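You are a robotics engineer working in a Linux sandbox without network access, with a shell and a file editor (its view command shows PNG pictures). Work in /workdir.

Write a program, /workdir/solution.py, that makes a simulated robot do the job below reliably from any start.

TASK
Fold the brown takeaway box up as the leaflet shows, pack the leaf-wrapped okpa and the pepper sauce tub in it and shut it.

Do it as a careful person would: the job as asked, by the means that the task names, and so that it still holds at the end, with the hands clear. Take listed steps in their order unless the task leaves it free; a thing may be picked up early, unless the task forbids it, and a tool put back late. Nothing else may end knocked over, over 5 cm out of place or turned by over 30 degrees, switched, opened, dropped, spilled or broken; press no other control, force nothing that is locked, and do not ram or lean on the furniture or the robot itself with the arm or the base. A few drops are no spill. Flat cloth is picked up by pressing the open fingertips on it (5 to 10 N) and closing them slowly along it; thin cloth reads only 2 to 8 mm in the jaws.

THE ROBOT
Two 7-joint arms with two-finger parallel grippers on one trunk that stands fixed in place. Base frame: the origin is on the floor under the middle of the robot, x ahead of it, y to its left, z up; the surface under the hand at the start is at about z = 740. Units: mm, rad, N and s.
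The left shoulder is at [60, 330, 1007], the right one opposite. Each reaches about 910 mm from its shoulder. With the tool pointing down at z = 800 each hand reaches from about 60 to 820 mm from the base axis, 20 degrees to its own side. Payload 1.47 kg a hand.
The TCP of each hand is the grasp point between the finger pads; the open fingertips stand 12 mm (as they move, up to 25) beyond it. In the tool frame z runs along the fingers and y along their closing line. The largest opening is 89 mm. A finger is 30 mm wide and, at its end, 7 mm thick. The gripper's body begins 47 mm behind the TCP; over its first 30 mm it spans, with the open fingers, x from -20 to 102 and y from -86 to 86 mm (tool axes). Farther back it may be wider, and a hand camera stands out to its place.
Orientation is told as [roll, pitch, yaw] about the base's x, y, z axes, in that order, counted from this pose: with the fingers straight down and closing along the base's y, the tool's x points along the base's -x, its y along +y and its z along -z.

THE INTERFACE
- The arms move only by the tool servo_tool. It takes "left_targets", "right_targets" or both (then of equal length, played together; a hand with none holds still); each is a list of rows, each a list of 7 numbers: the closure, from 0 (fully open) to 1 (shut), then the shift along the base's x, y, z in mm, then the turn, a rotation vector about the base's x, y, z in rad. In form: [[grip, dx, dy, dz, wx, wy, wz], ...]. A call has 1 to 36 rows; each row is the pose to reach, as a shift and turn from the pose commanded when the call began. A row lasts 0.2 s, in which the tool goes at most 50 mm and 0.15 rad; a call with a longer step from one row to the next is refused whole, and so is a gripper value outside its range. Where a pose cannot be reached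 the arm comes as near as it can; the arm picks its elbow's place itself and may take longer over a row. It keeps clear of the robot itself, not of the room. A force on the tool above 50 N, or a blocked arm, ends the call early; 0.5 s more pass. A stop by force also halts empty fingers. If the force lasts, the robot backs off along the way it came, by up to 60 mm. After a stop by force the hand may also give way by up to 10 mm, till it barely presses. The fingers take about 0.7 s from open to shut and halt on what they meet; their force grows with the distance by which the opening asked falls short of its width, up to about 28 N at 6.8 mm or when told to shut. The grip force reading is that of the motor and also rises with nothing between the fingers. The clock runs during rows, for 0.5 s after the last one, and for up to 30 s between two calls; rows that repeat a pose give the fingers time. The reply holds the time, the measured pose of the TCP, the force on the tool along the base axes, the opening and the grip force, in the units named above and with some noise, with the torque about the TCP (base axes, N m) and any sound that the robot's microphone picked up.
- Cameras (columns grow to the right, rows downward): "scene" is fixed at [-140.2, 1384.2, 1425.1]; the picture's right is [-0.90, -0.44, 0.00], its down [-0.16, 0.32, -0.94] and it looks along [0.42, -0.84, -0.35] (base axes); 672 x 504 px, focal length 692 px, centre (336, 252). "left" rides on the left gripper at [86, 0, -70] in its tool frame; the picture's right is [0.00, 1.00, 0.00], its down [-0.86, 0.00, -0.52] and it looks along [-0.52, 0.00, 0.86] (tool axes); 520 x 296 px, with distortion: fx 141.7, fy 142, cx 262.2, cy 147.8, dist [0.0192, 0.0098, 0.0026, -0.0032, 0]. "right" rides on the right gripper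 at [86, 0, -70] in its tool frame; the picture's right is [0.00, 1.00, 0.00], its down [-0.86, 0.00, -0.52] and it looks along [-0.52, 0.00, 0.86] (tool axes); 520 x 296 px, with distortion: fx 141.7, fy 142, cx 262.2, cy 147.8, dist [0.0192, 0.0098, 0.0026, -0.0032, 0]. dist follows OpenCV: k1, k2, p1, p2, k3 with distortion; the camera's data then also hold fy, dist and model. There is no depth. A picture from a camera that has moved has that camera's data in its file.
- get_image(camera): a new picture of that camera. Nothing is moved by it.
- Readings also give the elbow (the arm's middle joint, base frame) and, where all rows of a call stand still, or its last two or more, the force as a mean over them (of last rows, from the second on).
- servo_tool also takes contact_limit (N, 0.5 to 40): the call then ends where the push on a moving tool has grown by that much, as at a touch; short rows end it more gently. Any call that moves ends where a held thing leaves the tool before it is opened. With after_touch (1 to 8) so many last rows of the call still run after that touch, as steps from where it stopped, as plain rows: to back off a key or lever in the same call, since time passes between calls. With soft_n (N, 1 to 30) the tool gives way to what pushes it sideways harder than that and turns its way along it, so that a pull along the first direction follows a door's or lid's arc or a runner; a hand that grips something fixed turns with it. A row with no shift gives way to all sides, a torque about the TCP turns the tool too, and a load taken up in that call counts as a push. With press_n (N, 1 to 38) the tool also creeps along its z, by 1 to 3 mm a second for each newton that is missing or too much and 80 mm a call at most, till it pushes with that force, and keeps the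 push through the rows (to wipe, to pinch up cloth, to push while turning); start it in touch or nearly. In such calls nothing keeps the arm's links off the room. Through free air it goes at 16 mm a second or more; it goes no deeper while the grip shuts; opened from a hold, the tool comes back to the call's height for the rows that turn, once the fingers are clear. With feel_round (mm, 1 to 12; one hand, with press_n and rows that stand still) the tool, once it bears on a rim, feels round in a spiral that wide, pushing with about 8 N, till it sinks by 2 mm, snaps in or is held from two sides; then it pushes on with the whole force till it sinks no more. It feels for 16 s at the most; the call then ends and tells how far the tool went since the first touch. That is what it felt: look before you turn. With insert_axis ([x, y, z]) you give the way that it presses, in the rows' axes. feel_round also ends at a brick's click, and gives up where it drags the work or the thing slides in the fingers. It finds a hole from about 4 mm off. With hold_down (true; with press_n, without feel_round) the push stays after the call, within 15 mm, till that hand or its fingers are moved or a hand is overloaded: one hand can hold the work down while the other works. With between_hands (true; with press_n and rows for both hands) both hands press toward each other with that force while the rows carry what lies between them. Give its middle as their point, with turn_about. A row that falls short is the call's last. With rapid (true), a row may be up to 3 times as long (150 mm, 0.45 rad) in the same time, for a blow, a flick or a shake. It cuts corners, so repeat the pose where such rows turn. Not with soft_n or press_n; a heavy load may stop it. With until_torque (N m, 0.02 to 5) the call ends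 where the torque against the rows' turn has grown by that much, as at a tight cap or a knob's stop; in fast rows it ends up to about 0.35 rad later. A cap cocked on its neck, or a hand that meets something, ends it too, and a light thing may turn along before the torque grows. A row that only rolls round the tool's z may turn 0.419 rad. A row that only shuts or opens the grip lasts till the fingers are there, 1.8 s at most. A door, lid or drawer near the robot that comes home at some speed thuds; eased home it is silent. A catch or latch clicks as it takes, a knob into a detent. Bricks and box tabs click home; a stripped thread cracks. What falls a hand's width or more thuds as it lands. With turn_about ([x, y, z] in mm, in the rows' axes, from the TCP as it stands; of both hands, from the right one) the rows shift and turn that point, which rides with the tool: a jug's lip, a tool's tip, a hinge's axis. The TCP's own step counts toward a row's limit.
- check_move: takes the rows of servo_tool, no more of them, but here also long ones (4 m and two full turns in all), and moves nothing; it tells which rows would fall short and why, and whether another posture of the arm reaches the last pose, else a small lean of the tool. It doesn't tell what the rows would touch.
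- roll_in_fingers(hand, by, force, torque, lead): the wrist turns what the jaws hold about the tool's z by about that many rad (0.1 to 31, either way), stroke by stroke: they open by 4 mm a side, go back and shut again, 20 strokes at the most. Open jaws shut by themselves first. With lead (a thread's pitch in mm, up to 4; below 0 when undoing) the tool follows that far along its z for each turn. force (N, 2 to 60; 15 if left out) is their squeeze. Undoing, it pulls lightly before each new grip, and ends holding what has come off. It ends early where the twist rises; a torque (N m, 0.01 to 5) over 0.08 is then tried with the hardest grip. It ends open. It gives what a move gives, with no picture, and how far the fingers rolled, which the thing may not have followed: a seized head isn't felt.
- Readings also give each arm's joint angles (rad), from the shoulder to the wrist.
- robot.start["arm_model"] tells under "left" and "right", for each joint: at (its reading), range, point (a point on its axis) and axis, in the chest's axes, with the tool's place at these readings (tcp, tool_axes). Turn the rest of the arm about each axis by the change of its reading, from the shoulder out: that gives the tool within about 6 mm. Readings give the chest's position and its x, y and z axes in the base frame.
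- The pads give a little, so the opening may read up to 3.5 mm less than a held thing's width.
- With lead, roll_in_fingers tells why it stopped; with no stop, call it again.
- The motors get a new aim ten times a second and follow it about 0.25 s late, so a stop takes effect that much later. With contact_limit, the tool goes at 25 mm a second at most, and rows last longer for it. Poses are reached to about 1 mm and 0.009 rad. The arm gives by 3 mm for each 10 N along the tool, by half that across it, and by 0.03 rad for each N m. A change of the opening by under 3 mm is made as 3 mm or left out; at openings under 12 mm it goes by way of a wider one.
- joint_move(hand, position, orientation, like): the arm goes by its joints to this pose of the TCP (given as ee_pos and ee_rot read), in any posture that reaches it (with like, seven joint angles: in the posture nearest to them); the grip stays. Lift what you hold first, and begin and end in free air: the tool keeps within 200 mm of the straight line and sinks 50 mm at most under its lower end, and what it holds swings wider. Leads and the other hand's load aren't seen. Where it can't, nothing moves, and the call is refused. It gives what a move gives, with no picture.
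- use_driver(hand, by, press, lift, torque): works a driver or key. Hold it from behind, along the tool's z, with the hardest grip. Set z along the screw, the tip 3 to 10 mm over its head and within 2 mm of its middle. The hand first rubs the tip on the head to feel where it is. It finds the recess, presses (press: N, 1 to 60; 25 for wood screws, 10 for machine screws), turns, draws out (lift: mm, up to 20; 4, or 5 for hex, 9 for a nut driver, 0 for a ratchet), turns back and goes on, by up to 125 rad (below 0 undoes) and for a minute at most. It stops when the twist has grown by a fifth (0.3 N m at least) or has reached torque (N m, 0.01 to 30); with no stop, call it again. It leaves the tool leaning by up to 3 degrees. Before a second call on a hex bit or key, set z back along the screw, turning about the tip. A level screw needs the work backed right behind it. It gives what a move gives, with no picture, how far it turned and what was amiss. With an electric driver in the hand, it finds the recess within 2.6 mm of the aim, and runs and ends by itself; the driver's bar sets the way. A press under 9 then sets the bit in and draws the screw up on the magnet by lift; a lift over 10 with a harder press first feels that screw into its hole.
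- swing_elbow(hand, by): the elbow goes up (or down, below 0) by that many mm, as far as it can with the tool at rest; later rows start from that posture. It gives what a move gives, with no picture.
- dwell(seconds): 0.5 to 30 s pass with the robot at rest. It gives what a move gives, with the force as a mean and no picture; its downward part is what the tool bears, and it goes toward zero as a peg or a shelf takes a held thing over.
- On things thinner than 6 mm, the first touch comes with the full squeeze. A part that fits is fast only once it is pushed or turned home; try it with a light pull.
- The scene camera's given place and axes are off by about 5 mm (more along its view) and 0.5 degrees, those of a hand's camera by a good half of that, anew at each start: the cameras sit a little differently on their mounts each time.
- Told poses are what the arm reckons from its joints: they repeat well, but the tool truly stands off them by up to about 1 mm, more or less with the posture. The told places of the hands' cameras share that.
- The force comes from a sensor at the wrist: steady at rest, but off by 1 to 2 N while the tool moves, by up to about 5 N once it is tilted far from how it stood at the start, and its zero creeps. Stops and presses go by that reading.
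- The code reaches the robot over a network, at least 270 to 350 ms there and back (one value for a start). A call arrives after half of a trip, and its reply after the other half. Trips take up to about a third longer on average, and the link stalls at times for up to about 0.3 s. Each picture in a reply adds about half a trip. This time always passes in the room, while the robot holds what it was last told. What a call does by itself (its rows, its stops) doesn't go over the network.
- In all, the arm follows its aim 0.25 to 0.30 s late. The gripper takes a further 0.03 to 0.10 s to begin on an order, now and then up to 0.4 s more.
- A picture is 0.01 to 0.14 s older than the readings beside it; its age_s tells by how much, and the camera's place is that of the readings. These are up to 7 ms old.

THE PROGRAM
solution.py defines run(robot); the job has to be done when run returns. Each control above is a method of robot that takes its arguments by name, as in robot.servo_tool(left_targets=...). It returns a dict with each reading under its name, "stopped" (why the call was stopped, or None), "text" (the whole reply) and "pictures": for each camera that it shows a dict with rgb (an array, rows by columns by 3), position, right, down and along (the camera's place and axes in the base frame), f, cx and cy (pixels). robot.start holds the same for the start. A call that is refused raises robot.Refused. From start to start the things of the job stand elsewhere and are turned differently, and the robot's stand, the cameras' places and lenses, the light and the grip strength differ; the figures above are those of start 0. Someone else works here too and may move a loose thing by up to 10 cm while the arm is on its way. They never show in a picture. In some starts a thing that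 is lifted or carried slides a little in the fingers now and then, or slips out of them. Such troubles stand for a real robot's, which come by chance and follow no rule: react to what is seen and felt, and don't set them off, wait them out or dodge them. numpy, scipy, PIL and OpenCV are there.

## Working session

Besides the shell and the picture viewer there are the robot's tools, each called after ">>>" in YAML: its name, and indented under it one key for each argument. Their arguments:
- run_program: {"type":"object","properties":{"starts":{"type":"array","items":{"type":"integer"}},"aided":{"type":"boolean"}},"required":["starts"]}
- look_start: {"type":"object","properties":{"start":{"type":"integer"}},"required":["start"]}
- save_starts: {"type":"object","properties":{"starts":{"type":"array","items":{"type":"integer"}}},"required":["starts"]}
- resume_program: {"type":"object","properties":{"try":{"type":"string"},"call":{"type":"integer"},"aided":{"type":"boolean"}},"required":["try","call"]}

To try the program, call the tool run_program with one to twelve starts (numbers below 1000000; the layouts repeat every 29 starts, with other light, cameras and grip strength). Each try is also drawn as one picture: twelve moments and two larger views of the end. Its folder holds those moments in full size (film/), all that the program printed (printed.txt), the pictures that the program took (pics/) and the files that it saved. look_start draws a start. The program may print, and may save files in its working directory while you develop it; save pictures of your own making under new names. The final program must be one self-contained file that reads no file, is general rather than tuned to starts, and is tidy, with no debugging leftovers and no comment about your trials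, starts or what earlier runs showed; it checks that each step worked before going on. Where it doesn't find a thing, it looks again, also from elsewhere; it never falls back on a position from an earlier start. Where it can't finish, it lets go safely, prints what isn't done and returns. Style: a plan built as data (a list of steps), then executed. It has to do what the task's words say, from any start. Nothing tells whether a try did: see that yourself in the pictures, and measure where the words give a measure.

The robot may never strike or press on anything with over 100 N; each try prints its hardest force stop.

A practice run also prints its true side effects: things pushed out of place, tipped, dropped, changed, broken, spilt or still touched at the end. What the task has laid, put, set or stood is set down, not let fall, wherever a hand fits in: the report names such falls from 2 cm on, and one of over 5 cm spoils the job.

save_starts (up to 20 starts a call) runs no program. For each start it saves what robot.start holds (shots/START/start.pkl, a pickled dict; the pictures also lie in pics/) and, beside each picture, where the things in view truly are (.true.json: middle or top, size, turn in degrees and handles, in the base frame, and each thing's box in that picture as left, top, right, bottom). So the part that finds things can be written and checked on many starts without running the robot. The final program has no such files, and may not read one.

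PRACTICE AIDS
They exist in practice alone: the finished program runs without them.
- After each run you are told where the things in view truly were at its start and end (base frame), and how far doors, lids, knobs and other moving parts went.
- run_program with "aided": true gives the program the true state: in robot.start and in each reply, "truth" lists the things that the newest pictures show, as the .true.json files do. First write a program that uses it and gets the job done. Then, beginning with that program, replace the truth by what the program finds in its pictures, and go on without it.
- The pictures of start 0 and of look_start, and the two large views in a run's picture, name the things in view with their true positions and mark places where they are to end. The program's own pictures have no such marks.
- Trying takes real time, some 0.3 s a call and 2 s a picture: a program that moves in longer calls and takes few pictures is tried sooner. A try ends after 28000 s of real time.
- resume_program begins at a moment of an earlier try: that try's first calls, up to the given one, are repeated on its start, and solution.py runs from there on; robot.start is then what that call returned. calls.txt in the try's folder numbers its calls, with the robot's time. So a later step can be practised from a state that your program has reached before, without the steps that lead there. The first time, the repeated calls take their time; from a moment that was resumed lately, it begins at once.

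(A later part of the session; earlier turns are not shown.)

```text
truly, parts that move: brown takeaway box left back ear turns from 90 (shut) to 0 (open) degrees: 0 at the start, -27.9 to 150.3 on the way, 89.4 at the end; brown takeaway box left side turns from 90 (shut) to 0 (open) degrees: 0 at the start, 0 to 146.5 on the way, 89.3 at the end; brown takeaway box back wall turns from 90 (shut) to 0 (open) degrees: -0 at the start, -0.8 to 90.5 on the way, 87.4 at the end; brown takeaway box right front ear turns from 90 (shut) to 0 (open) degrees: -0 at the start, -22.4 to 147.7 on the way, 89.6 at the end; brown takeaway box left lid wing turns from 90 (shut) to 0 (open) degrees: 0 at the start, 0 to 161.9 on the way, 96.5 at the end; brown takeaway box lid turns from 90 (shut) to 0 (open) degrees: 0 at the start, -0.4 to 91.9 on the way, 91.9 at the end; brown takeaway box left front ear turns from 90 (shut) to 0 (open) degrees: -0 at the start, -27.9 to 150 on the way, 89.6 at the end; brown takeaway box right side turns from 90 (shut) to 0 (open) degrees: 0 at the start, 0 to 144.2 on the way, 89.3 at the end
t=1028 {'BW': 87, 'FW': 89, 'IW': 93, 'LBE': 89, 'LFE': 90, 'LLW': 96, 'LS': 89, 'L': 92, 'LF': 88, 'RBE': 89, 'RFE': 90, 'RLW': 95, 'RS': 89, 'WT': 86}

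start 12: the program ran to its end; ended at 1024 s after 415 calls; force stops 0; side effects: none; picture: runs/068_start12/film.png
truly, at the start (base frame, mm): brown takeaway box middle [466.0, 180.0, 741.0], turned -72.0 degrees; leaf-wrapped okpa middle [428.0, -210.0, 765.0], turned 169.0 degrees; brown takeaway box inside top [467.0, 181.0, 743.0], turned -72.0 degrees; pepper sauce tub middle [450.0, -125.0, 764.0], turned 166.0 degrees; brown takeaway box left side middle [430.0, 291.0, 741.0], turned to 0.0 degrees (shut 90.0, open 0.0); brown takeaway box left back ear middle [526.0, 322.0, 741.0], turned to 0.0 degrees (shut 90.0, open 0.0); brown takeaway box left front ear middle [332.0, 259.0, 741.0], turned to -0.0 degrees (shut 90.0, open 0.0); brown takeaway box back wall middle [563.0, 212.0, 741.0], turned to -0.0 degrees (shut 90.0, open 0.0); brown takeaway box front wall middle [369.0, 149.0, 741.0], turned to -0.0 degrees (shut 90.0, open 0.0); brown takeaway box wall top middle [342.0, 140.0, 741.0], turned to -0.0 degrees (shut 90.0, open 0.0); brown takeaway box left lid wing middle [624.0, 344.0, 741.0], turned to 0.0 degrees (shut 90.0, open 0.0); serving board middle [439.0, -169.0, 744.0], turned 166.0 degrees; brown takeaway box lid middle [654.0, 242.0, 741.0], turned to 0.0 degrees (shut 90.0, open 0.0); brown takeaway box inner wall middle [315.0, 131.0, 741.0], turned to -0.0 degrees (shut 90.0, open 0.0); brown takeaway box right side middle [502.0, 69.0, 741.0], turned to 0.0 degrees (shut 90.0, open 0.0); brown takeaway box right back ear middle [598.0, 101.0, 741.0], turned to 0.0 degrees (shut 90.0, open 0.0)
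truly, at the end (base frame, mm): serving board middle [439.0, -169.0, 744.0], turned 166.0 degrees; brown takeaway box wall top middle [432.0, 30.0, 792.0], turned to 85.1 degrees (shut 90.0, open 0.0); brown takeaway box front wall middle [432.0, 27.0, 767.0], turned to 89.4 degrees (shut 90.0, open 0.0); brown takeaway box lid flap middle [433.0, 38.0, 773.0], turned to 87.9 degrees (shut 90.0, open 0.0); brown takeaway box inner wall middle [432.0, 34.0, 767.0], turned to 94.1 degrees (shut 90.0, open 0.0); brown takeaway box lid middle [439.0, 110.0, 793.0], turned to 91.7 degrees (shut 90.0, open 0.0); brown takeaway box right side middle [530.0, 95.0, 767.0], turned to 89.4 degrees (shut 90.0, open 0.0); brown takeaway box back wall middle [446.0, 181.0, 767.0], turned to 87.4 degrees (shut 90.0, open 0.0); brown takeaway box left lid wing middle [354.0, 115.0, 774.0], turned to 96.0 degrees (shut 90.0, open 0.0); brown takeaway box left side middle [347.0, 112.0, 767.0], turned to 89.4 degrees (shut 90.0, open 0.0); yellow t-shirt middle [650.0, 744.0, 775.0], its own corners (two of the hem, then the upper outer ends) [[645.0, 663.0, 742.0], [627.0, 739.0, 741.0], [748.0, 760.0, 741.0], [577.0, 683.0, 743.0]], the middle of its top edge [703.0, 836.0, 742.0], 17% lying open; box leaflet middle [818.0, -227.0, 873.0], turned -92.0 degrees
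truly, parts that move: brown takeaway box left side turns from 90 (shut) to 0 (open) degrees: 0 at the start, 0 to 144.3 on the way, 89.4 at the end; brown takeaway box left back ear turns from 90 (shut) to 0 (open) degrees: 0 at the start, -22.7 to 150.7 on the way, 89.4 at the end; brown takeaway box left front ear turns from 90 (shut) to 0 (open) degrees: -0 at the start, -22.8 to 150.3 on the way, 89.6 at the end; brown takeaway box back wall turns from 90 (shut) to 0 (open) degrees: -0 at the start, -0.5 to 90.5 on the way, 87.4 at the end; brown takeaway box front wall turns from 90 (shut) to 0 (open) degrees: -0 at the start, -0.2 to 90.5 on the way, 89.4 at the end; brown takeaway box wall top turns from 90 (shut) to 0 (open) degrees: -0 at the start, -0 to 88.2 on the way, 85.1 at the end; brown takeaway box left lid wing turns from 90 (shut) to 0 (open) degrees: 0 at the start, 0 to 161.2 on the way, 96 at the end; brown takeaway box lid turns from 90 (shut) to 0 (open) degrees: 0 at the start, -0.4 to 91.7 on the way, 91.7 at the end
t=1024 {'BW': 87, 'FW': 89, 'IW': 94, 'LBE': 89, 'LFE': 90, 'LLW': 96, 'LS': 89, 'L': 92, 'LF': 88, 'RBE': 89, 'RFE': 90, 'RLW': 96, 'RS': 89, 'WT': 85}

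start 13: the program ran to its end; ended at 1011 s after 418 calls; force stops 0; side effects: none; picture: runs/068_start13/film.png
truly, at the start (base frame, mm): brown takeaway box middle [441.0, 136.0, 741.0], turned -101.0 degrees; leaf-wrapped okpa middle [283.0, -168.0, 765.0], turned 87.0 degrees; brown takeaway box inside top [442.0, 135.0, 743.0], turned -101.0 degrees; pepper sauce tub middle [370.0, -178.0, 764.0], turned 84.0 degrees; brown takeaway box front wall middle [341.0, 156.0, 741.0], turned to -0.0 degrees (shut 90.0, open 0.0); brown takeaway box back wall middle [541.0, 115.0, 741.0], turned to -0.0 degrees (shut 90.0, open 0.0); brown takeaway box left side middle [464.0, 250.0, 741.0], turned to 0.0 degrees (shut 90.0, open 0.0); brown takeaway box right side middle [418.0, 21.0, 741.0], turned to 0.0 degrees (shut 90.0, open 0.0); brown takeaway box wall top middle [313.0, 161.0, 741.0], turned to -0.0 degrees (shut 90.0, open 0.0); brown takeaway box left front ear middle [363.0, 270.0, 741.0], turned to -0.0 degrees (shut 90.0, open 0.0); brown takeaway box left back ear middle [563.0, 230.0, 741.0], turned to 0.0 degrees (shut 90.0, open 0.0); serving board middle [325.0, -173.0, 744.0], turned 84.0 degrees; brown takeaway box inner wall middle [286.0, 167.0, 741.0], turned to -0.0 degrees (shut 90.0, open 0.0); brown takeaway box right front ear middle [317.0, 42.0, 741.0], turned to -0.0 degrees (shut 90.0, open 0.0); brown takeaway box right back ear middle [517.0, 1.0, 741.0], turned to 0.0 degrees (shut 90.0, open 0.0); brown takeaway box lid middle [635.0, 96.0, 741.0], turned to 0.0 degrees (shut 90.0, open 0.0)
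truly, at the end (base frame, mm): brown takeaway box wall top middle [431.0, 31.0, 792.0], turned to 85.3 degrees (shut 90.0, open 0.0); serving board middle [325.0, -173.0, 744.0], turned 84.0 degrees; brown takeaway box front wall middle [431.0, 27.0, 767.0], turned to 89.4 degrees (shut 90.0, open 0.0); box leaflet middle [684.0, -302.0, 873.0], turned -93.0 degrees; brown takeaway box inner wall middle [432.0, 34.0, 767.0], turned to 93.8 degrees (shut 90.0, open 0.0); brown takeaway box lid middle [440.0, 111.0, 792.0], turned to 91.9 degrees (shut 90.0, open 0.0); brown takeaway box right side middle [531.0, 93.0, 767.0], turned to 89.4 degrees (shut 90.0, open 0.0); brown takeaway box back wall middle [448.0, 181.0, 767.0], turned to 87.4 degrees (shut 90.0, open 0.0); brown takeaway box left back ear middle [384.0, 184.0, 767.0], turned to 89.4 degrees (shut 90.0, open 0.0); brown takeaway box left lid wing middle [356.0, 117.0, 773.0], turned to 96.5 degrees (shut 90.0, open 0.0); brown takeaway box left side middle [348.0, 114.0, 767.0], turned to 89.4 degrees (shut 90.0, open 0.0)
truly, parts that move: brown takeaway box front wall turns from 90 (shut) to 0 (open) degrees: -0 at the start, -0.2 to 90.5 on the way, 89.4 at the end; brown takeaway box back wall turns from 90 (shut) to 0 (open) degrees: -0 at the start, -0.2 to 90.5 on the way, 87.4 at the end; brown takeaway box left side turns from 90 (shut) to 0 (open) degrees: 0 at the start, 0 to 144.6 on the way, 89.4 at the end; brown takeaway box right side turns from 90 (shut) to 0 (open) degrees: 0 at the start, 0 to 143.1 on the way, 89.4 at the end; brown takeaway box wall top turns from 90 (shut) to 0 (open) degrees: -0 at the start, -0 to 88.2 on the way, 85.3 at the end; brown takeaway box left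 front ear turns from 90 (shut) to 0 (open) degrees: -0 at the start, -23.4 to 152 on the way, 89.6 at the end; brown takeaway box left back ear turns from 90 (shut) to 0 (open) degrees: 0 at the start, -23.4 to 150.5 on the way, 89.4 at the end; brown takeaway box inner wall turns from 90 (shut) to 0 (open) degrees: -0 at the start, -0 to 127 on the way, 93.8 at the end
t=1011 {'BW': 87, 'FW': 89, 'IW': 94, 'LBE': 89, 'LFE': 90, 'LLW': 96, 'LS': 89, 'L': 92, 'LF': 88, 'RBE': 89, 'RFE': 90, 'RLW': 95, 'RS': 89, 'WT': 85}

start 15: the program ran to its end; ended at 996 s after 411 calls; force stops 0; side effects: none; picture: runs/068_start15/film.png
truly, at the start (base frame, mm): brown takeaway box middle [471.0, 168.0, 741.0], turned -109.0 degrees; leaf-wrapped okpa middle [344.0, -108.0, 765.0], turned -37.0 degrees; brown takeaway box inside top [472.0, 167.0, 743.0], turned -109.0 degrees; pepper sauce tub middle [288.0, -175.0, 764.0], turned -40.0 degrees; brown takeaway box front wall middle [375.0, 201.0, 741.0], turned to -0.0 degrees (shut 90.0, open 0.0); brown takeaway box wall top middle [348.0, 211.0, 741.0], turned to -0.0 degrees (shut 90.0, open 0.0); brown takeaway box right side middle [432.0, 58.0, 741.0], turned to 0.0 degrees (shut 90.0, open 0.0); brown takeaway box inner wall middle [322.0, 220.0, 741.0], turned to -0.0 degrees (shut 90.0, open 0.0); brown takeaway box right front ear middle [335.0, 92.0, 741.0], turned to -0.0 degrees (shut 90.0, open 0.0); brown takeaway box left side middle [510.0, 278.0, 741.0], turned to 0.0 degrees (shut 90.0, open 0.0); brown takeaway box back wall middle [567.0, 134.0, 741.0], turned to -0.0 degrees (shut 90.0, open 0.0); brown takeaway box left front ear middle [413.0, 312.0, 741.0], turned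 to -0.0 degrees (shut 90.0, open 0.0); serving board middle [317.0, -141.0, 744.0], turned -40.0 degrees; brown takeaway box right back ear middle [527.0, 24.0, 741.0], turned to 0.0 degrees (shut 90.0, open 0.0); brown takeaway box left back ear middle [605.0, 244.0, 741.0], turned to 0.0 degrees (shut 90.0, open 0.0); brown takeaway box lid middle [658.0, 102.0, 741.0], turned to 0.0 degrees (shut 90.0, open 0.0)
truly, at the end (base frame, mm): brown takeaway box wall top middle [432.0, 30.0, 792.0], turned to 86.6 degrees (shut 90.0, open 0.0); serving board middle [317.0, -141.0, 744.0], turned -40.0 degrees; brown takeaway box front wall middle [432.0, 26.0, 767.0], turned to 89.4 degrees (shut 90.0, open 0.0); brown takeaway box inner wall middle [432.0, 33.0, 767.0], turned to 92.5 degrees (shut 90.0, open 0.0); box leaflet middle [689.0, -330.0, 873.0], turned -74.0 degrees; brown takeaway box lid middle [439.0, 110.0, 793.0], turned to 91.7 degrees (shut 90.0, open 0.0); brown takeaway box right side middle [530.0, 95.0, 767.0], turned to 89.4 degrees (shut 90.0, open 0.0); brown takeaway box back wall middle [446.0, 180.0, 767.0], turned to 87.4 degrees (shut 90.0, open 0.0); brown takeaway box left lid wing middle [354.0, 114.0, 774.0], turned to 94.5 degrees (shut 90.0, open 0.0); brown takeaway box left side middle [347.0, 111.0, 767.0], turned to 89.4 degrees (shut 90.0, open 0.0)
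truly, parts that move: brown takeaway box front wall turns from 90 (shut) to 0 (open) degrees: -0 at the start, -0.1 to 90.5 on the way, 89.4 at the end; brown takeaway box wall top turns from 90 (shut) to 0 (open) degrees: -0 at the start, -0 to 88.4 on the way, 86.6 at the end; brown takeaway box right side turns from 90 (shut) to 0 (open) degrees: 0 at the start, 0 to 143.9 on the way, 89.4 at the end; brown takeaway box inner wall turns from 90 (shut) to 0 (open) degrees: -0 at the start, -0 to 127.9 on the way, 92.5 at the end; brown takeaway box right front ear turns from 90 (shut) to 0 (open) degrees: -0 at the start, -21.7 to 149.8 on the way, 89.6 at the end; brown takeaway box left side turns from 90 (shut) to 0 (open) degrees: 0 at the start, 0 to 143.4 on the way, 89.4 at the end; brown takeaway box back wall turns from 90 (shut) to 0 (open) degrees: -0 at the start, -0.2 to 90.5 on the way, 87.4 at the end; brown takeaway box left front ear turns from 90 (shut) to 0 (open) degrees: -0 at the start, -20.1 to 151.3 on the way, 89.6 at the end
t=996 {'BW': 87, 'FW': 89, 'IW': 92, 'LBE': 89, 'LFE': 90, 'LLW': 94, 'LS': 89, 'L': 92, 'LF': 88, 'RBE': 89, 'RFE': 90, 'RLW': 96, 'RS': 89, 'WT': 87}

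start 17: the program ran to its end; ended at 1044 s after 427 calls; force stops 0; side effects: none; picture: runs/068_start17/film.png
truly, at the start (base frame, mm): brown takeaway box middle [471.0, 73.0, 741.0], turned -81.0 degrees; leaf-wrapped okpa middle [323.0, -268.0, 765.0], turned 67.0 degrees; brown takeaway box inside top [472.0, 73.0, 743.0], turned -81.0 degrees; pepper sauce tub middle [402.0, -306.0, 764.0], turned 64.0 degrees; serving board middle [361.0, -286.0, 744.0], turned 64.0 degrees; brown takeaway box back wall middle [571.0, 88.0, 741.0], turned to -0.0 degrees (shut 90.0, open 0.0); brown takeaway box left side middle [453.0, 189.0, 741.0], turned to 0.0 degrees (shut 90.0, open 0.0); brown takeaway box left back ear middle [553.0, 203.0, 741.0], turned to 0.0 degrees (shut 90.0, open 0.0); brown takeaway box front wall middle [370.0, 58.0, 741.0], turned to -0.0 degrees (shut 90.0, open 0.0); box leaflet middle [674.0, -348.0, 873.0], turned -99.0 degrees; brown takeaway box right side middle [488.0, -42.0, 741.0], turned to 0.0 degrees (shut 90.0, open 0.0); brown takeaway box left front ear middle [352.0, 173.0, 741.0], turned to -0.0 degrees (shut 90.0, open 0.0); brown takeaway box wall top middle [342.0, 54.0, 741.0], turned to -0.0 degrees (shut 90.0, open 0.0); brown takeaway box right back ear middle [588.0, -27.0, 741.0], turned to 0.0 degrees (shut 90.0, open 0.0); brown takeaway box lid middle [667.0, 103.0, 741.0], turned to 0.0 degrees (shut 90.0, open 0.0); brown takeaway box inner wall middle [314.0, 50.0, 741.0], turned to -0.0 degrees (shut 90.0, open 0.0)
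truly, at the end (base frame, mm): brown takeaway box wall top middle [429.0, 29.0, 792.0], turned to 86.3 degrees (shut 90.0, open 0.0); serving board middle [361.0, -286.0, 744.0], turned 64.0 degrees; brown takeaway box front wall middle [428.0, 25.0, 767.0], turned to 89.4 degrees (shut 90.0, open 0.0); brown takeaway box inner wall middle [429.0, 32.0, 767.0], turned to 92.8 degrees (shut 90.0, open 0.0); box leaflet middle [674.0, -348.0, 873.0], turned -99.0 degrees; brown takeaway box lid middle [437.0, 109.0, 790.0], turned to 93.3 degrees (shut 90.0, open 0.0); brown takeaway box right side middle [528.0, 92.0, 767.0], turned to 89.5 degrees (shut 90.0, open 0.0); brown takeaway box back wall middle [444.0, 179.0, 767.0], turned to 87.5 degrees (shut 90.0, open 0.0); brown takeaway box left lid wing middle [352.0, 115.0, 771.0], turned to 95.1 degrees (shut 90.0, open 0.0); brown takeaway box left side middle [345.0, 111.0, 767.0], turned to 89.5 degrees (shut 90.0, open 0.0)
truly, parts that move: brown takeaway box back wall turns from 90 (shut) to 0 (open) degrees: -0 at the start, -0.4 to 90.5 on the way, 87.5 at the end; brown takeaway box left side turns from 90 (shut) to 0 (open) degrees: 0 at the start, 0 to 144.9 on the way, 89.5 at the end; brown takeaway box left back ear turns from 90 (shut) to 0 (open) degrees: 0 at the start, -24.4 to 151.9 on the way, 89.4 at the end; brown takeaway box front wall turns from 90 (shut) to 0 (open) degrees: -0 at the start, -0.2 to 90.5 on the way, 89.4 at the end; brown takeaway box right side turns from 90 (shut) to 0 (open) degrees: 0 at the start, 0 to 144.6 on the way, 89.5 at the end; brown takeaway box left front ear turns from 90 (shut) to 0 (open) degrees: -0 at the start, -24.4 to 149.7 on the way, 89.6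 at the end; brown takeaway box wall top turns from 90 (shut) to 0 (open) degrees: -0 at the start, -0 to 88.1 on the way, 86.3 at the end; brown takeaway box right back ear turns from 90 (shut) to 0 (open) degrees: 0 at the start, -23.4 to 153 on the way, 89.4 at the end
While trying to pack the sauce tub: the sauce tub has moved
t=1044 {'BW': 88, 'FW': 89, 'IW': 93, 'LBE': 89, 'LFE': 90, 'LLW': 95, 'LS': 90, 'L': 93, 'LF': 86, 'RBE': 89, 'RFE': 90, 'RLW': 96, 'RS': 90, 'WT': 86}
```

```bash
cd /workdir && mkdir -p bak068 && cp src/*.py bak068/ && for d in runs/068_*; do echo "$d: $(grep -c FAILED $d/log.txt) fails; $(grep FAILED $d/log.txt | sort | uniq -c | tr '\n' ' ' | cut -c1-150) | clicks at: $(grep -h 'heard' $d/log.txt | sed -E 's/^([0-9]+).* g([0-9]+).*heard:(.*)/\1 g\2\3/' | tr '\n' ';') | food: $(grep -ho 'OK=[^ ]*' $d/log.txt | tail -1) $(grep -ho 'TUB=[^ ]*' $d/log.txt | tail -1)"; done
```

```text
runs/068_start12: 0 fails;  | clicks at: 204 g15 click, click; | food: OK=32,0,18,y90,t1 TUB=-28,0,18,y81,t0
runs/068_start13: 0 fails;  | clicks at: 201 g15 click, click; | food: OK=31,0,19,y90,t0 TUB=-30,0,19,y0,t0
runs/068_start15: 0 fails;  | clicks at: 200 g15 click, click; | food: OK=31,0,18,y-90,t1 TUB=-30,1,17,y-125,t0
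runs/068_start17: 2 fails;       1    FAILED joint_move was refused: it found no way there; nothing moved       1    FAILED the sauce tub has moved  | clicks at: 196 g9 click, click; | food: OK=32,0,19,y-90,t1 TUB=-32,0,18,y-19,t0
runs/068_start2: 0 fails;  | clicks at: 203 g15 click, click; | food: OK=31,-1,18,y-91,t1 TUB=-29,0,18,y-22,t0
runs/068_start3: 0 fails;  | clicks at: 202 g15 click, click; | food: OK=31,0,19,y90,t1 TUB=-30,0,19,y165,t0
runs/068_start5: 0 fails;  | clicks at: 203 g15 click, click; | food: OK=31,-1,19,y-89,t1 TUB=-31,0,18,y-81,t0
runs/068_start6: 0 fails;  | clicks at: 220 g15 click, click; | food: OK=31,0,19,y-90,t1 TUB=-32,1,17,y-149,t0
runs/068_start8: 1 fails;       1    FAILED the sauce tub has moved  | clicks at: 200 g15 click, click; | food: OK=30,1,18,y91,t1 TUB=-32,0,18,y24,t0
runs/068_start9: 0 fails;  | clicks at: 200 g15 click, click; | food: OK=29,1,19,y90,t1 TUB=-31,0,18,y10,t0
```

View /workdir/runs/068_start8/film.png

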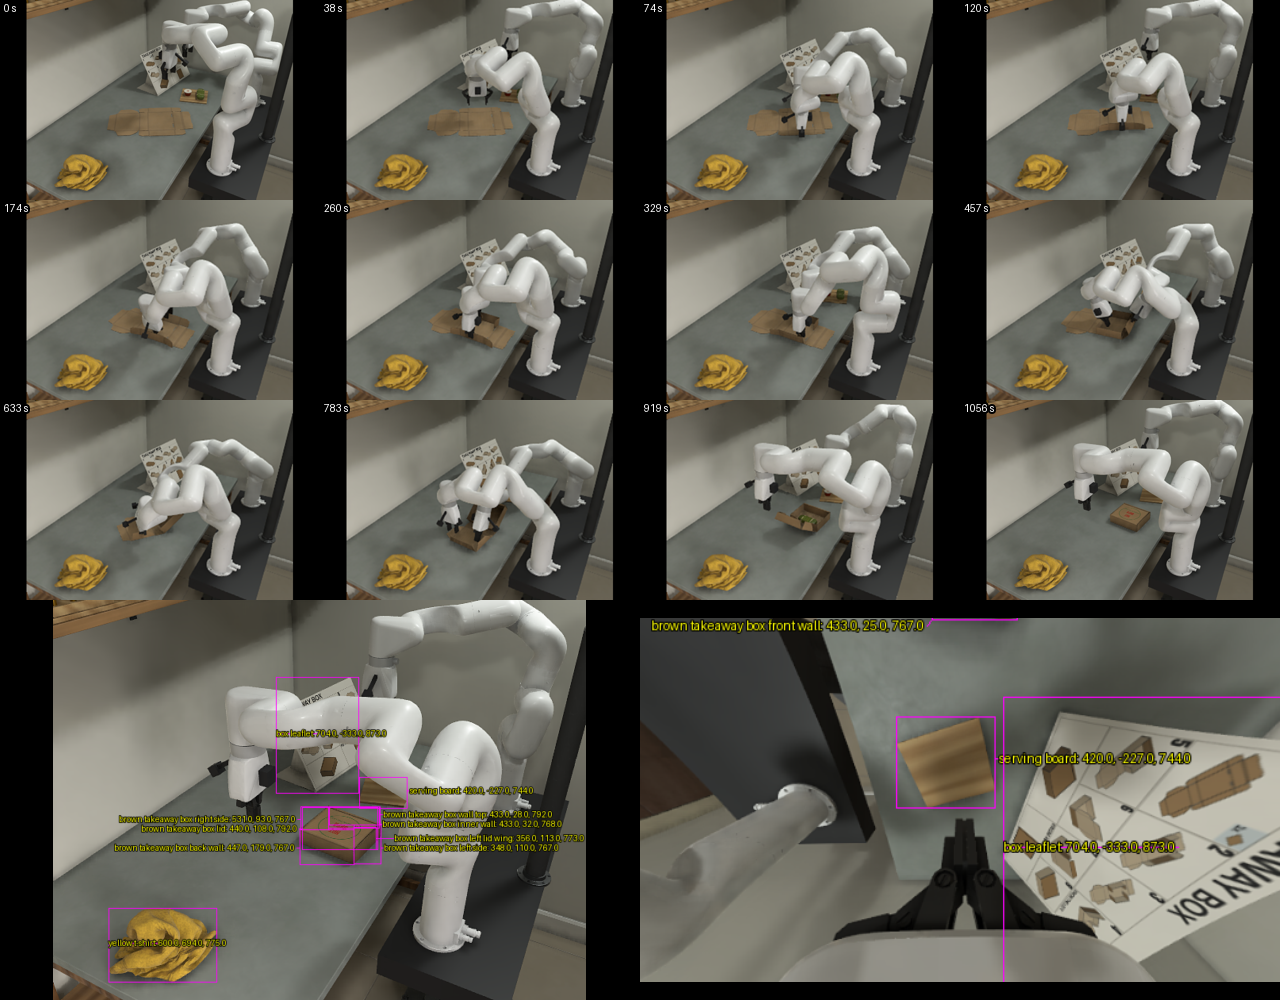

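```bash
cd /workdir && cat src/p6_lid.py src/p3b_things.py
```

```text
class TipTray:
    """Pinch a side wall and tip the tray about the back crease, through these tilts."""

    def __init__(self, hand, side, yaw, tilts):
        self.hand, self.side, self.yaw, self.tilts = hand, side, yaw, tilts

    def pinch(self, tilt):
        camera_on_top = self.yaw == 180
        return Pinch(self.hand, self.side, self.yaw, tilt, tilt - max(self.tilts) * (0.5 if camera_on_top else 0.3), 25)

    def poses(self, frame):
        return [{self.hand: drawn_back(self.pinch(tilt).pose(frame, 22, 44), back)}
                for tilt, back in (*product(self.tilts, [0]), (self.tilts[0], 110), (self.tilts[-1], 60))]

    def run(self, job):
        self.pinch(self.tilts[0]).take(job, 22)
        for first, last in pairwise(self.tilts):
            path = [self.pinch(tilt).pose(job.box.frame, 22.5) for tilt in np.linspace(first, last, 24)]
            job.rig.go({self.hand: path}, wait=2)
            if last > 80:
                job.rig.dwell(9)
                job.box = job.box.with_angles({'back wall': self.tilts[-1]})
        job.box = job.box.with_angles({'base': self.tilts[-1]})
        self.pinch(self.tilts[-1]).release(job)
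        job.inspect(['base', 'back wall'], 100)


def tray_tips(*tilts):
    return lambda job: [TipTray(hand, side, yaw, (job.box.angles['base'], *tilts))
                        for hand, side, yaw in product(HANDS, HANDS, (0, 180))]


def lid_folds(name, u, yaws, hold):
    """The ways to fold a flap of the lid, which has to lie on the table for it."""
    def ways(job):
        if job.box.angles['base'] < job.box.angles['back wall'] / 2:
            return tray_tips(job.box.angles['back wall'])(job)
        return [FoldFlap(name, 'left', yaw, u, hold) for yaw in yaws]
    return ways


class Pack:
    """Pick up a piece of food and set it down in the tray, at u along its middle."""

    LOW, HIGH = 62, 125

    def __init__(self, food, u, yaw):
        self.food, self.u, self.hand, self.yaw = food, u, 'right', yaw

    def over_berth(self, frame, w):
        return frame.pose(self.u, 0, w, self.yaw, gap=self.food.squeeze)

    def poses(self, frame):
        return [{self.hand: self.over_berth(frame, w)} for w in (10, self.HIGH)]

    def grasp(self, job, place):
        """The pose low over the food from which the wrist has the shortest turn to the berth."""
        arm, goal = job.rig.arms[self.hand], self.over_berth(job.box.frame, self.LOW)
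        turns = [0, 180] if self.food is OKPA else goal[3] - place.heading + np.array([0, 45, -45, 90, -90])
        roll = arm.solve(goal)[6]

        def clearance(pose, _):
            ends = [arm.solve(shifted(pose, rise * Z)) for rise in (-50, self.HIGH - self.LOW)]
            if any(joints is None or abs(joints[6] - roll) > 2.4 for joints in ends):
                return -np.inf
            return min(gap_to(job.leaflet, arm.balls(joints, pose[6])) for joints in ends)

        poses = [place.pose(0, 0, self.LOW, turn, gap=66) for turn in turns]
        return best_of(sorted(poses, key=lambda pose: abs(wrap(pose[3] - goal[3]))), clearance)

    def reach_for(self, job, place):
        """Come down astride the food, looking on the way, till the fingertips are just over the ground."""
        rig, hand = job.rig, self.hand
        pose = self.grasp(job, place)
        job.travel(hand, shifted(pose, (self.HIGH - self.LOW) * Z))
        for _ in range(2):
            place, before = self.food.find(job.view(hand), job.floor, place), place
            if place is None or np.linalg.norm(place.origin - before.origin) > 20:
                raise Failed(f'the {self.food.name} has moved')
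            pose[:4] += [*place.origin - before.origin, wrap(2 * (place.heading - before.heading)) / 2]
            rig.go({hand: pose}, step=20, wait=2)
        rig.go({hand: shifted(pose, -self.LOW * Z)}, step=3, contact_limit=3)
        ground = rig.pose(hand)[2] - TABLE
        if ground > BOARD_TOP + 5:
            raise Failed(f'something is in the way beside the {self.food.name}')
        rig.go({hand: shifted(pose, (ground + 5 - self.LOW) * Z)}, wait=1)

    def squeeze(self, job):
        """Shut the jaws, and anew with another opening till the force is within the food's range."""
        gap, (least, most) = self.food.squeeze, self.food.grip
        for _ in range(4):
            job.rig.grip(self.hand, 58, gap + 5, gap)
            force = job.rig.reading[f'{self.hand}_finger_force']
            if least < force < most or not self.holds(job):
                break
            gap += np.clip((force - (least + most) / 2) / 2.3, -1.5, 2)

    def holds(self, job):
        return job.rig.aims[self.hand][6] + 0.6 < job.rig.pose(self.hand)[6] < 60

    def carry(self, job, pose):
        """Take the food over the walls to this place."""
        here = job.rig.aims[self.hand]
        for end in (here, opened(pose, here[6])):
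            if self.holds(job):
                job.rig.go({self.hand: shifted(end, (TABLE + self.food.lift - end[2]) * Z)}, step=20, turn=5, wait=1)
        if not self.holds(job):
            raise Failed(f'the {self.food.name} is not in the fingers')

    def lower(self, job):
        """Go down till the food lies flat; if it stands on one end, go down aslant. Gives whether it does."""
        rig, hand = job.rig, self.hand
        for aslant in (0, 0.4, -0.4):
            here = rig.aims[hand]
            way = aslant * tool_axes(here)[:, 0] - Z
            rig.go({hand: shifted(here, (here[2] - TABLE - 2) * way)}, step=3, contact_limit=5)
            if rig.pose(hand)[2] < TABLE + BOARD_TOP + 13:
                return True
            rig.go({hand: shifted(rig.aims[hand], -3 * way)}, wait=2)
        return False

    def release(self, job):
        job.rig.grip(self.hand, 61)
        job.rig.withdraw(self.hand, self.HIGH)

    def deliver(self, job):
        """Bring what the jaws hold into the tray, or else back to where it lay."""
        origin = job.rig.aims[self.hand]
        try:
            self.carry(job, self.over_berth(job.box.frame, 0))
            job.look(self.hand)
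            self.carry(job, self.over_berth(job.box.frame, 0))
            if not self.lower(job):
                raise Failed(f'the {self.food.name} does not go down into the box')
        except Failed:
            self.carry(job, origin)
            self.lower(job)
            self.release(job)
            raise
        self.release(job)

    def run(self, job):
        job.make_room(self.hand, [self.over_berth(job.box.frame, self.HIGH)])
        place = job.seek(self.food)
        if not job.note_packed(self.food, place):
            self.reach_for(job, place)
            self.squeeze(job)
            self.deliver(job)
            job.check_packed(self.food)


def packings(food, yaws):
    """The ways to pack this food: at the back of the tray, or at its front if the back is taken."""
    return lambda job: [Pack(food, -30 if sum(job.packed.values()) > 0 else 30, yaw) for yaw in yaws]


def on_lid(back, lid, along, off=0):
    """The point (u, w) this far along the lid and off it to the inside, with back wall and lid at these angles."""
    return [END, CARD / 2] + WALL * cs(back) + along * cs(back + lid) + off * cs(back + lid + 90)


class ShutLid:
    """The left hand brings the lid over; the right one keeps the box from sliding and tucks the flap in."""

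    def pushing(self, frame, back, lid, along, lean, gap):
        u, w = on_lid(back, lid, along, -4) + gap / 2 * cs(-lean)
        return frame.pose(u, 0, w, 90, (lean, 0), gap)

    def astride(self, frame, lid):
        """One finger on the lid and the other behind the back wall."""
        first, second = on_lid(90, lid, 72, -2), np.array([END + 2, 40])
        (u, w), (along, up) = (first + second) / 2, second - first
        return frame.pose(u, 0, w, 90, (-np.degrees(np.arctan2(up, along)), 0), np.hypot(along, up))

    def in_front(self, frame, u, w):
        u, w = [u, w] - 15 * cs(25)
        return frame.pose(u, 0, w, 0, (-25, 0), 50)

    def tucking(self, frame, lid, flap, along, push):
        u, w = on_lid(90, lid, LID) + along * cs(90 + lid + flap) + CARD / 2 * cs(lid + flap)
        return self.in_front(frame, u + push, w)

    def behind(self, frame):
        return frame.pose(275, 0, 100, 90, (55, 0))

    def poses(self, frame):
        return [{'left': self.behind(frame), 'right': self.in_front(frame, -110, 120)},
                {'left': self.pushing(frame, 90, 30, 72, 40, 30), 'right': self.in_front(frame, -79, 42)},
                {'left': self.astride(frame, 78), 'right': self.tucking(frame, 77, 104, 18, 4)},
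                {'left': self.astride(frame, 93), 'right': self.in_front(frame, -150, 130)}]

    def run(self, job):
        rig = job.rig
        job.travel('left', self.behind(job.box.frame))
        job.travel('right', self.in_front(job.box.frame, -110, 120))
        job.look('right', 'left')
        frame = job.box.frame
        rig.holding.update(HANDS)
        rig.go({'right': [self.in_front(frame, u, w) for u, w in ((-90, 80), (-90, 42), (-79, 42))]}, step=15)
        rig.go({'left': [self.behind(frame)] + [self.pushing(frame, *stage) for stage in (
            (40, 2, 100, 55, 0), (50, 8, 85, 55, 0), (65, 10, 72, 50, 0), (80, 12, 72, 45, 0), (88, 18, 72, 40, 0),
            (90, 30, 72, 40, 30), (90, 45, 72, 38, 70))]}, step=10, turn=4, wait=1)
        rig.go({'left': self.astride(frame, 58)}, step=5, turn=4, wait=2)
        rig.go({'right': [self.in_front(frame, -105, w) for w in (50, 85)]}, step=15)
        rig.go({'left': self.astride(frame, 66)}, step=5, turn=4, wait=2)
        rig.go({'right': [self.tucking(frame, 66, flap, 22, push)
                          for flap, push in ((74, -4), (85, 0), (95, 2), (104, 4))]}, step=3, wait=2)
        rig.go({'right': [self.tucking(frame, lid, 104, 18, 4) for lid in (70, 74, 77)],
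                'left': [self.astride(frame, lid + 1) for lid in (70, 74, 77)]}, step=2, wait=2)
        rig.go({'right': [self.in_front(frame, -85, 80), self.in_front(frame, -150, 130)]}, step=10, wait=1)
        rig.go({'left': [self.astride(frame, lid) for lid in (82, 86, 90, 93)]}, step=2, wait=2)
        rig.dwell(9)
        rig.go({'left': drawn_back(rig.aims['left'], 15)}, step=3)
        rig.withdraw('left')
        rig.holding.clear()
        job.box = job.box.with_angles({'back wall': 88, 'lid': 92, 'flap': 87})
        job.inspect(['lid'], 130)


BOARD_TOP, FOOD_HEIGHT, FOOD_WIDTH, OKPA_LENGTH = 9.0, 31.0, 53.0, 115.0


def grid(first, second):
    return np.array(list(product(first, second)), float)


def find_board(views, box):
    """The serving board: a brown square on the right, beside the box."""
    taken = np.zeros(MAP_SHAPE, np.uint8)
    cv2.fillPoly(taken, [cv2.convexHull(((box.placed()[:, :2] - MAP_CORNER)[:, ::-1] / CELL).astype(np.int32))], 1)
    taken[:, int((200 - MAP_CORNER[1]) / CELL):] = 1
    brown, seen = (sum(view.from_above(image(view), TABLE + BOARD_TOP) for view in views) for image in (
        lambda view: np.where(view.tint > CARD_TINT / 2, 1, -1), lambda view: view.valid))
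    shape = np.zeros((70, 70), np.uint8)
    shape[14:57, 13:58] = 1
    cells, weights = patch_with_ring(shape, 7)
    frame, score = best_place(brown / np.maximum(seen, 1) * (1 - taken), (cells - 35) * CELL, weights, range(0, 90, 3))
    return frame if score > 1000 else None


def find_leaflet(views):
    """The middle of the leaflet's lower edge: a long step from the table to white paper."""
    slopes = np.zeros((2, *MAP_SHAPE), np.float32)
    for view in views:
        grey = np.abs(view.tint) < 0.45 * CARD_TINT
        seen = cv2.erode(view.from_above(grey), np.ones((3, 3))) > 0.99
        light = np.log(cv2.GaussianBlur(view.from_above(view.light), (0, 0), 1) + 1)
        slopes += np.array(np.gradient(light)) * seen / (np.hypot(*np.gradient(light)) + 0.03)
    along = np.arange(-330, 331, CELL)
    weights = np.where(np.abs(along) <= 210, 1, -1.7)
    frame, score = best_place(lambda heading: np.tensordot(cs(heading), slopes, 1).astype(np.float32),
                              np.c_[0 * along, along], weights, range(-45, 46))
    return frame if score > 40 else None


def loaf_points():
    """Points on the okpa's skin: rounded rings, one above the other."""
    circle = cs(np.arange(0, 360, 10)).T
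    ring = np.sign(circle) * np.abs(circle) ** 0.55 * [OKPA_LENGTH / 2, FOOD_WIDTH / 2]
    levels = ((3, 0.85), (10, 0.98), (16, 1), (24, 0.95), (FOOD_HEIGHT, 0.75))
    return np.vstack([np.c_[ring * scale, np.full(len(ring), w)] for w, scale in levels])


def find_okpa(view, floor, expected=None):
    """The place of the green loaf, or None. floor(place) tells how high the ground is there."""
    mask = (0.4 * view.tint - view.redness > 0.06) * (view.redness < 0.06) * view.valid
    mask = cv2.morphologyEx(mask.astype(np.uint8), cv2.MORPH_OPEN, np.ones((3, 3)))
    mask = cv2.morphologyEx(mask, cv2.MORPH_CLOSE, np.ones((9, 9)))
    ways = cs(np.arange(0, 360, 10))
    contours = cv2.findContours(mask, cv2.RETR_EXTERNAL, cv2.CHAIN_APPROX_NONE)[0]
    for contour in sorted(contours, key=cv2.contourArea, reverse=True)[:3]:
        rim = view.on_plane(contour[:, 0], TABLE + FOOD_HEIGHT)[:, :2].astype(np.float32)
        centre, size, heading = cv2.minAreaRect(rim)
        rough = Frame(*centre, heading + 90 * (size[1] > size[0]))
        skin, extent = loaf_points() + floor(rough) * Z, (contour[:, 0] @ ways).max(axis=0) + 0.5
        fit = least_squares(lambda place: (view.project(Frame(*place).point(skin)) @ ways).max(axis=0) - extent,
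                            rough.place, loss='soft_l1', max_nfev=20)
        area = cv2.contourArea(cv2.convexHull(view.project(Frame(*fit.x).point(skin)).astype(np.float32)))
        if np.abs(fit.fun).mean() < 0.07 * np.sqrt(area) and cv2.contourArea(contour) > max(150, 0.65 * area):
            return Frame(*fit.x)
    return None


def find_tub(view, floor, expected=None):
    """The place of the tub, or None: a round white lid of the right size. Less will do where it is expected."""
    cell, top = 1.5, TABLE + (CARD + BOARD_TOP) / 2 + FOOD_HEIGHT
    points = np.dstack([*np.indices((300, 300)) - 150, np.zeros((300, 300))]) * cell + view.on_plane([view.centre], top)
    pixels = view.project(points)
    white = cv2.GaussianBlur(sample(np.log(view.light) - np.abs(view.tint), pixels), (0, 0), 1)
    slopes = np.array(np.gradient(white)) * sample(view.valid, pixels) / (np.hypot(*np.gradient(white)) + 0.02)
    offsets = (np.indices((51, 51)) - 25) * cell
    radius = np.maximum(np.hypot(*offsets), 1)
    ring = np.exp(-((radius - FOOD_WIDTH / 2) / 1.5) ** 2)
    score = sum(cv2.filter2D(slope, -1, -way * ring / ring.sum()) for slope, way in zip(slopes, offsets / radius))
    disc = radius < FOOD_WIDTH / 2 - 4
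    score *= cv2.filter2D(sample(np.abs(view.tint), pixels), -1, disc / disc.sum()) < 0.2
    if expected is not None:
        score += 0.2 * (np.linalg.norm(expected.local(points)[..., :2], axis=2) < 15)
    if score.max() < 0.62:
        return None
    pixel = pixels[np.unravel_index(score.argmax(), score.shape)]
    rough = Frame(*view.on_plane([pixel], top)[0, :2], 0)
    return Frame(*view.on_plane([pixel], TABLE + floor(rough) + FOOD_HEIGHT)[0, :2], 0)


# squeeze is the first opening to ask of the jaws and grip the range of their force: the okpa is soft.
# lift is how high the fingertips carry it: the okpa may hang by one end.
Food = namedtuple('Food', 'name length squeeze grip lift find')
OKPA = Food('okpa', OKPA_LENGTH, 46.7, (8, 10), 104, find_okpa)
TUB = Food('sauce tub', FOOD_WIDTH, 49.0, (9, 22), 76, find_tub)


def board_points(board):
    """Points on the board and on the food that it carries."""
    top = grid(np.linspace(-90, 90, 19), np.linspace(-90, 90, 19))
    return board.point(np.c_[top, BOARD_TOP + FOOD_HEIGHT * (np.abs(top).max(axis=1) < 75)])


def leaflet_points(leaflet):
    """Points on the leaflet, which leans back, and on its stand."""
    sheet = grid(np.linspace(0, 1, 30), np.linspace(-210, 210, 43))[:, [0, 1, 0]]
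    return leaflet.point(np.vstack([sheet * [153, 1, 265], sheet * [195, 1, 0]]))


def cloth_points(views):
    """Points over whatever is yellow."""
    cloth = sum(view.from_above((view.tint > 0.55) & (view.redness > 0.04) & (view.redness < 0.25)) for view in views)
    cloth = cv2.morphologyEx((cloth > 0.5).astype(np.uint8), cv2.MORPH_OPEN, np.ones((7, 7)))
    cloth = np.argwhere(cloth[::4, ::4]) * 4 * CELL + MAP_CORNER
    return np.vstack([np.c_[cloth, np.full(len(cloth), TABLE + w)] for w in (0, 30, 60, 90)])
```

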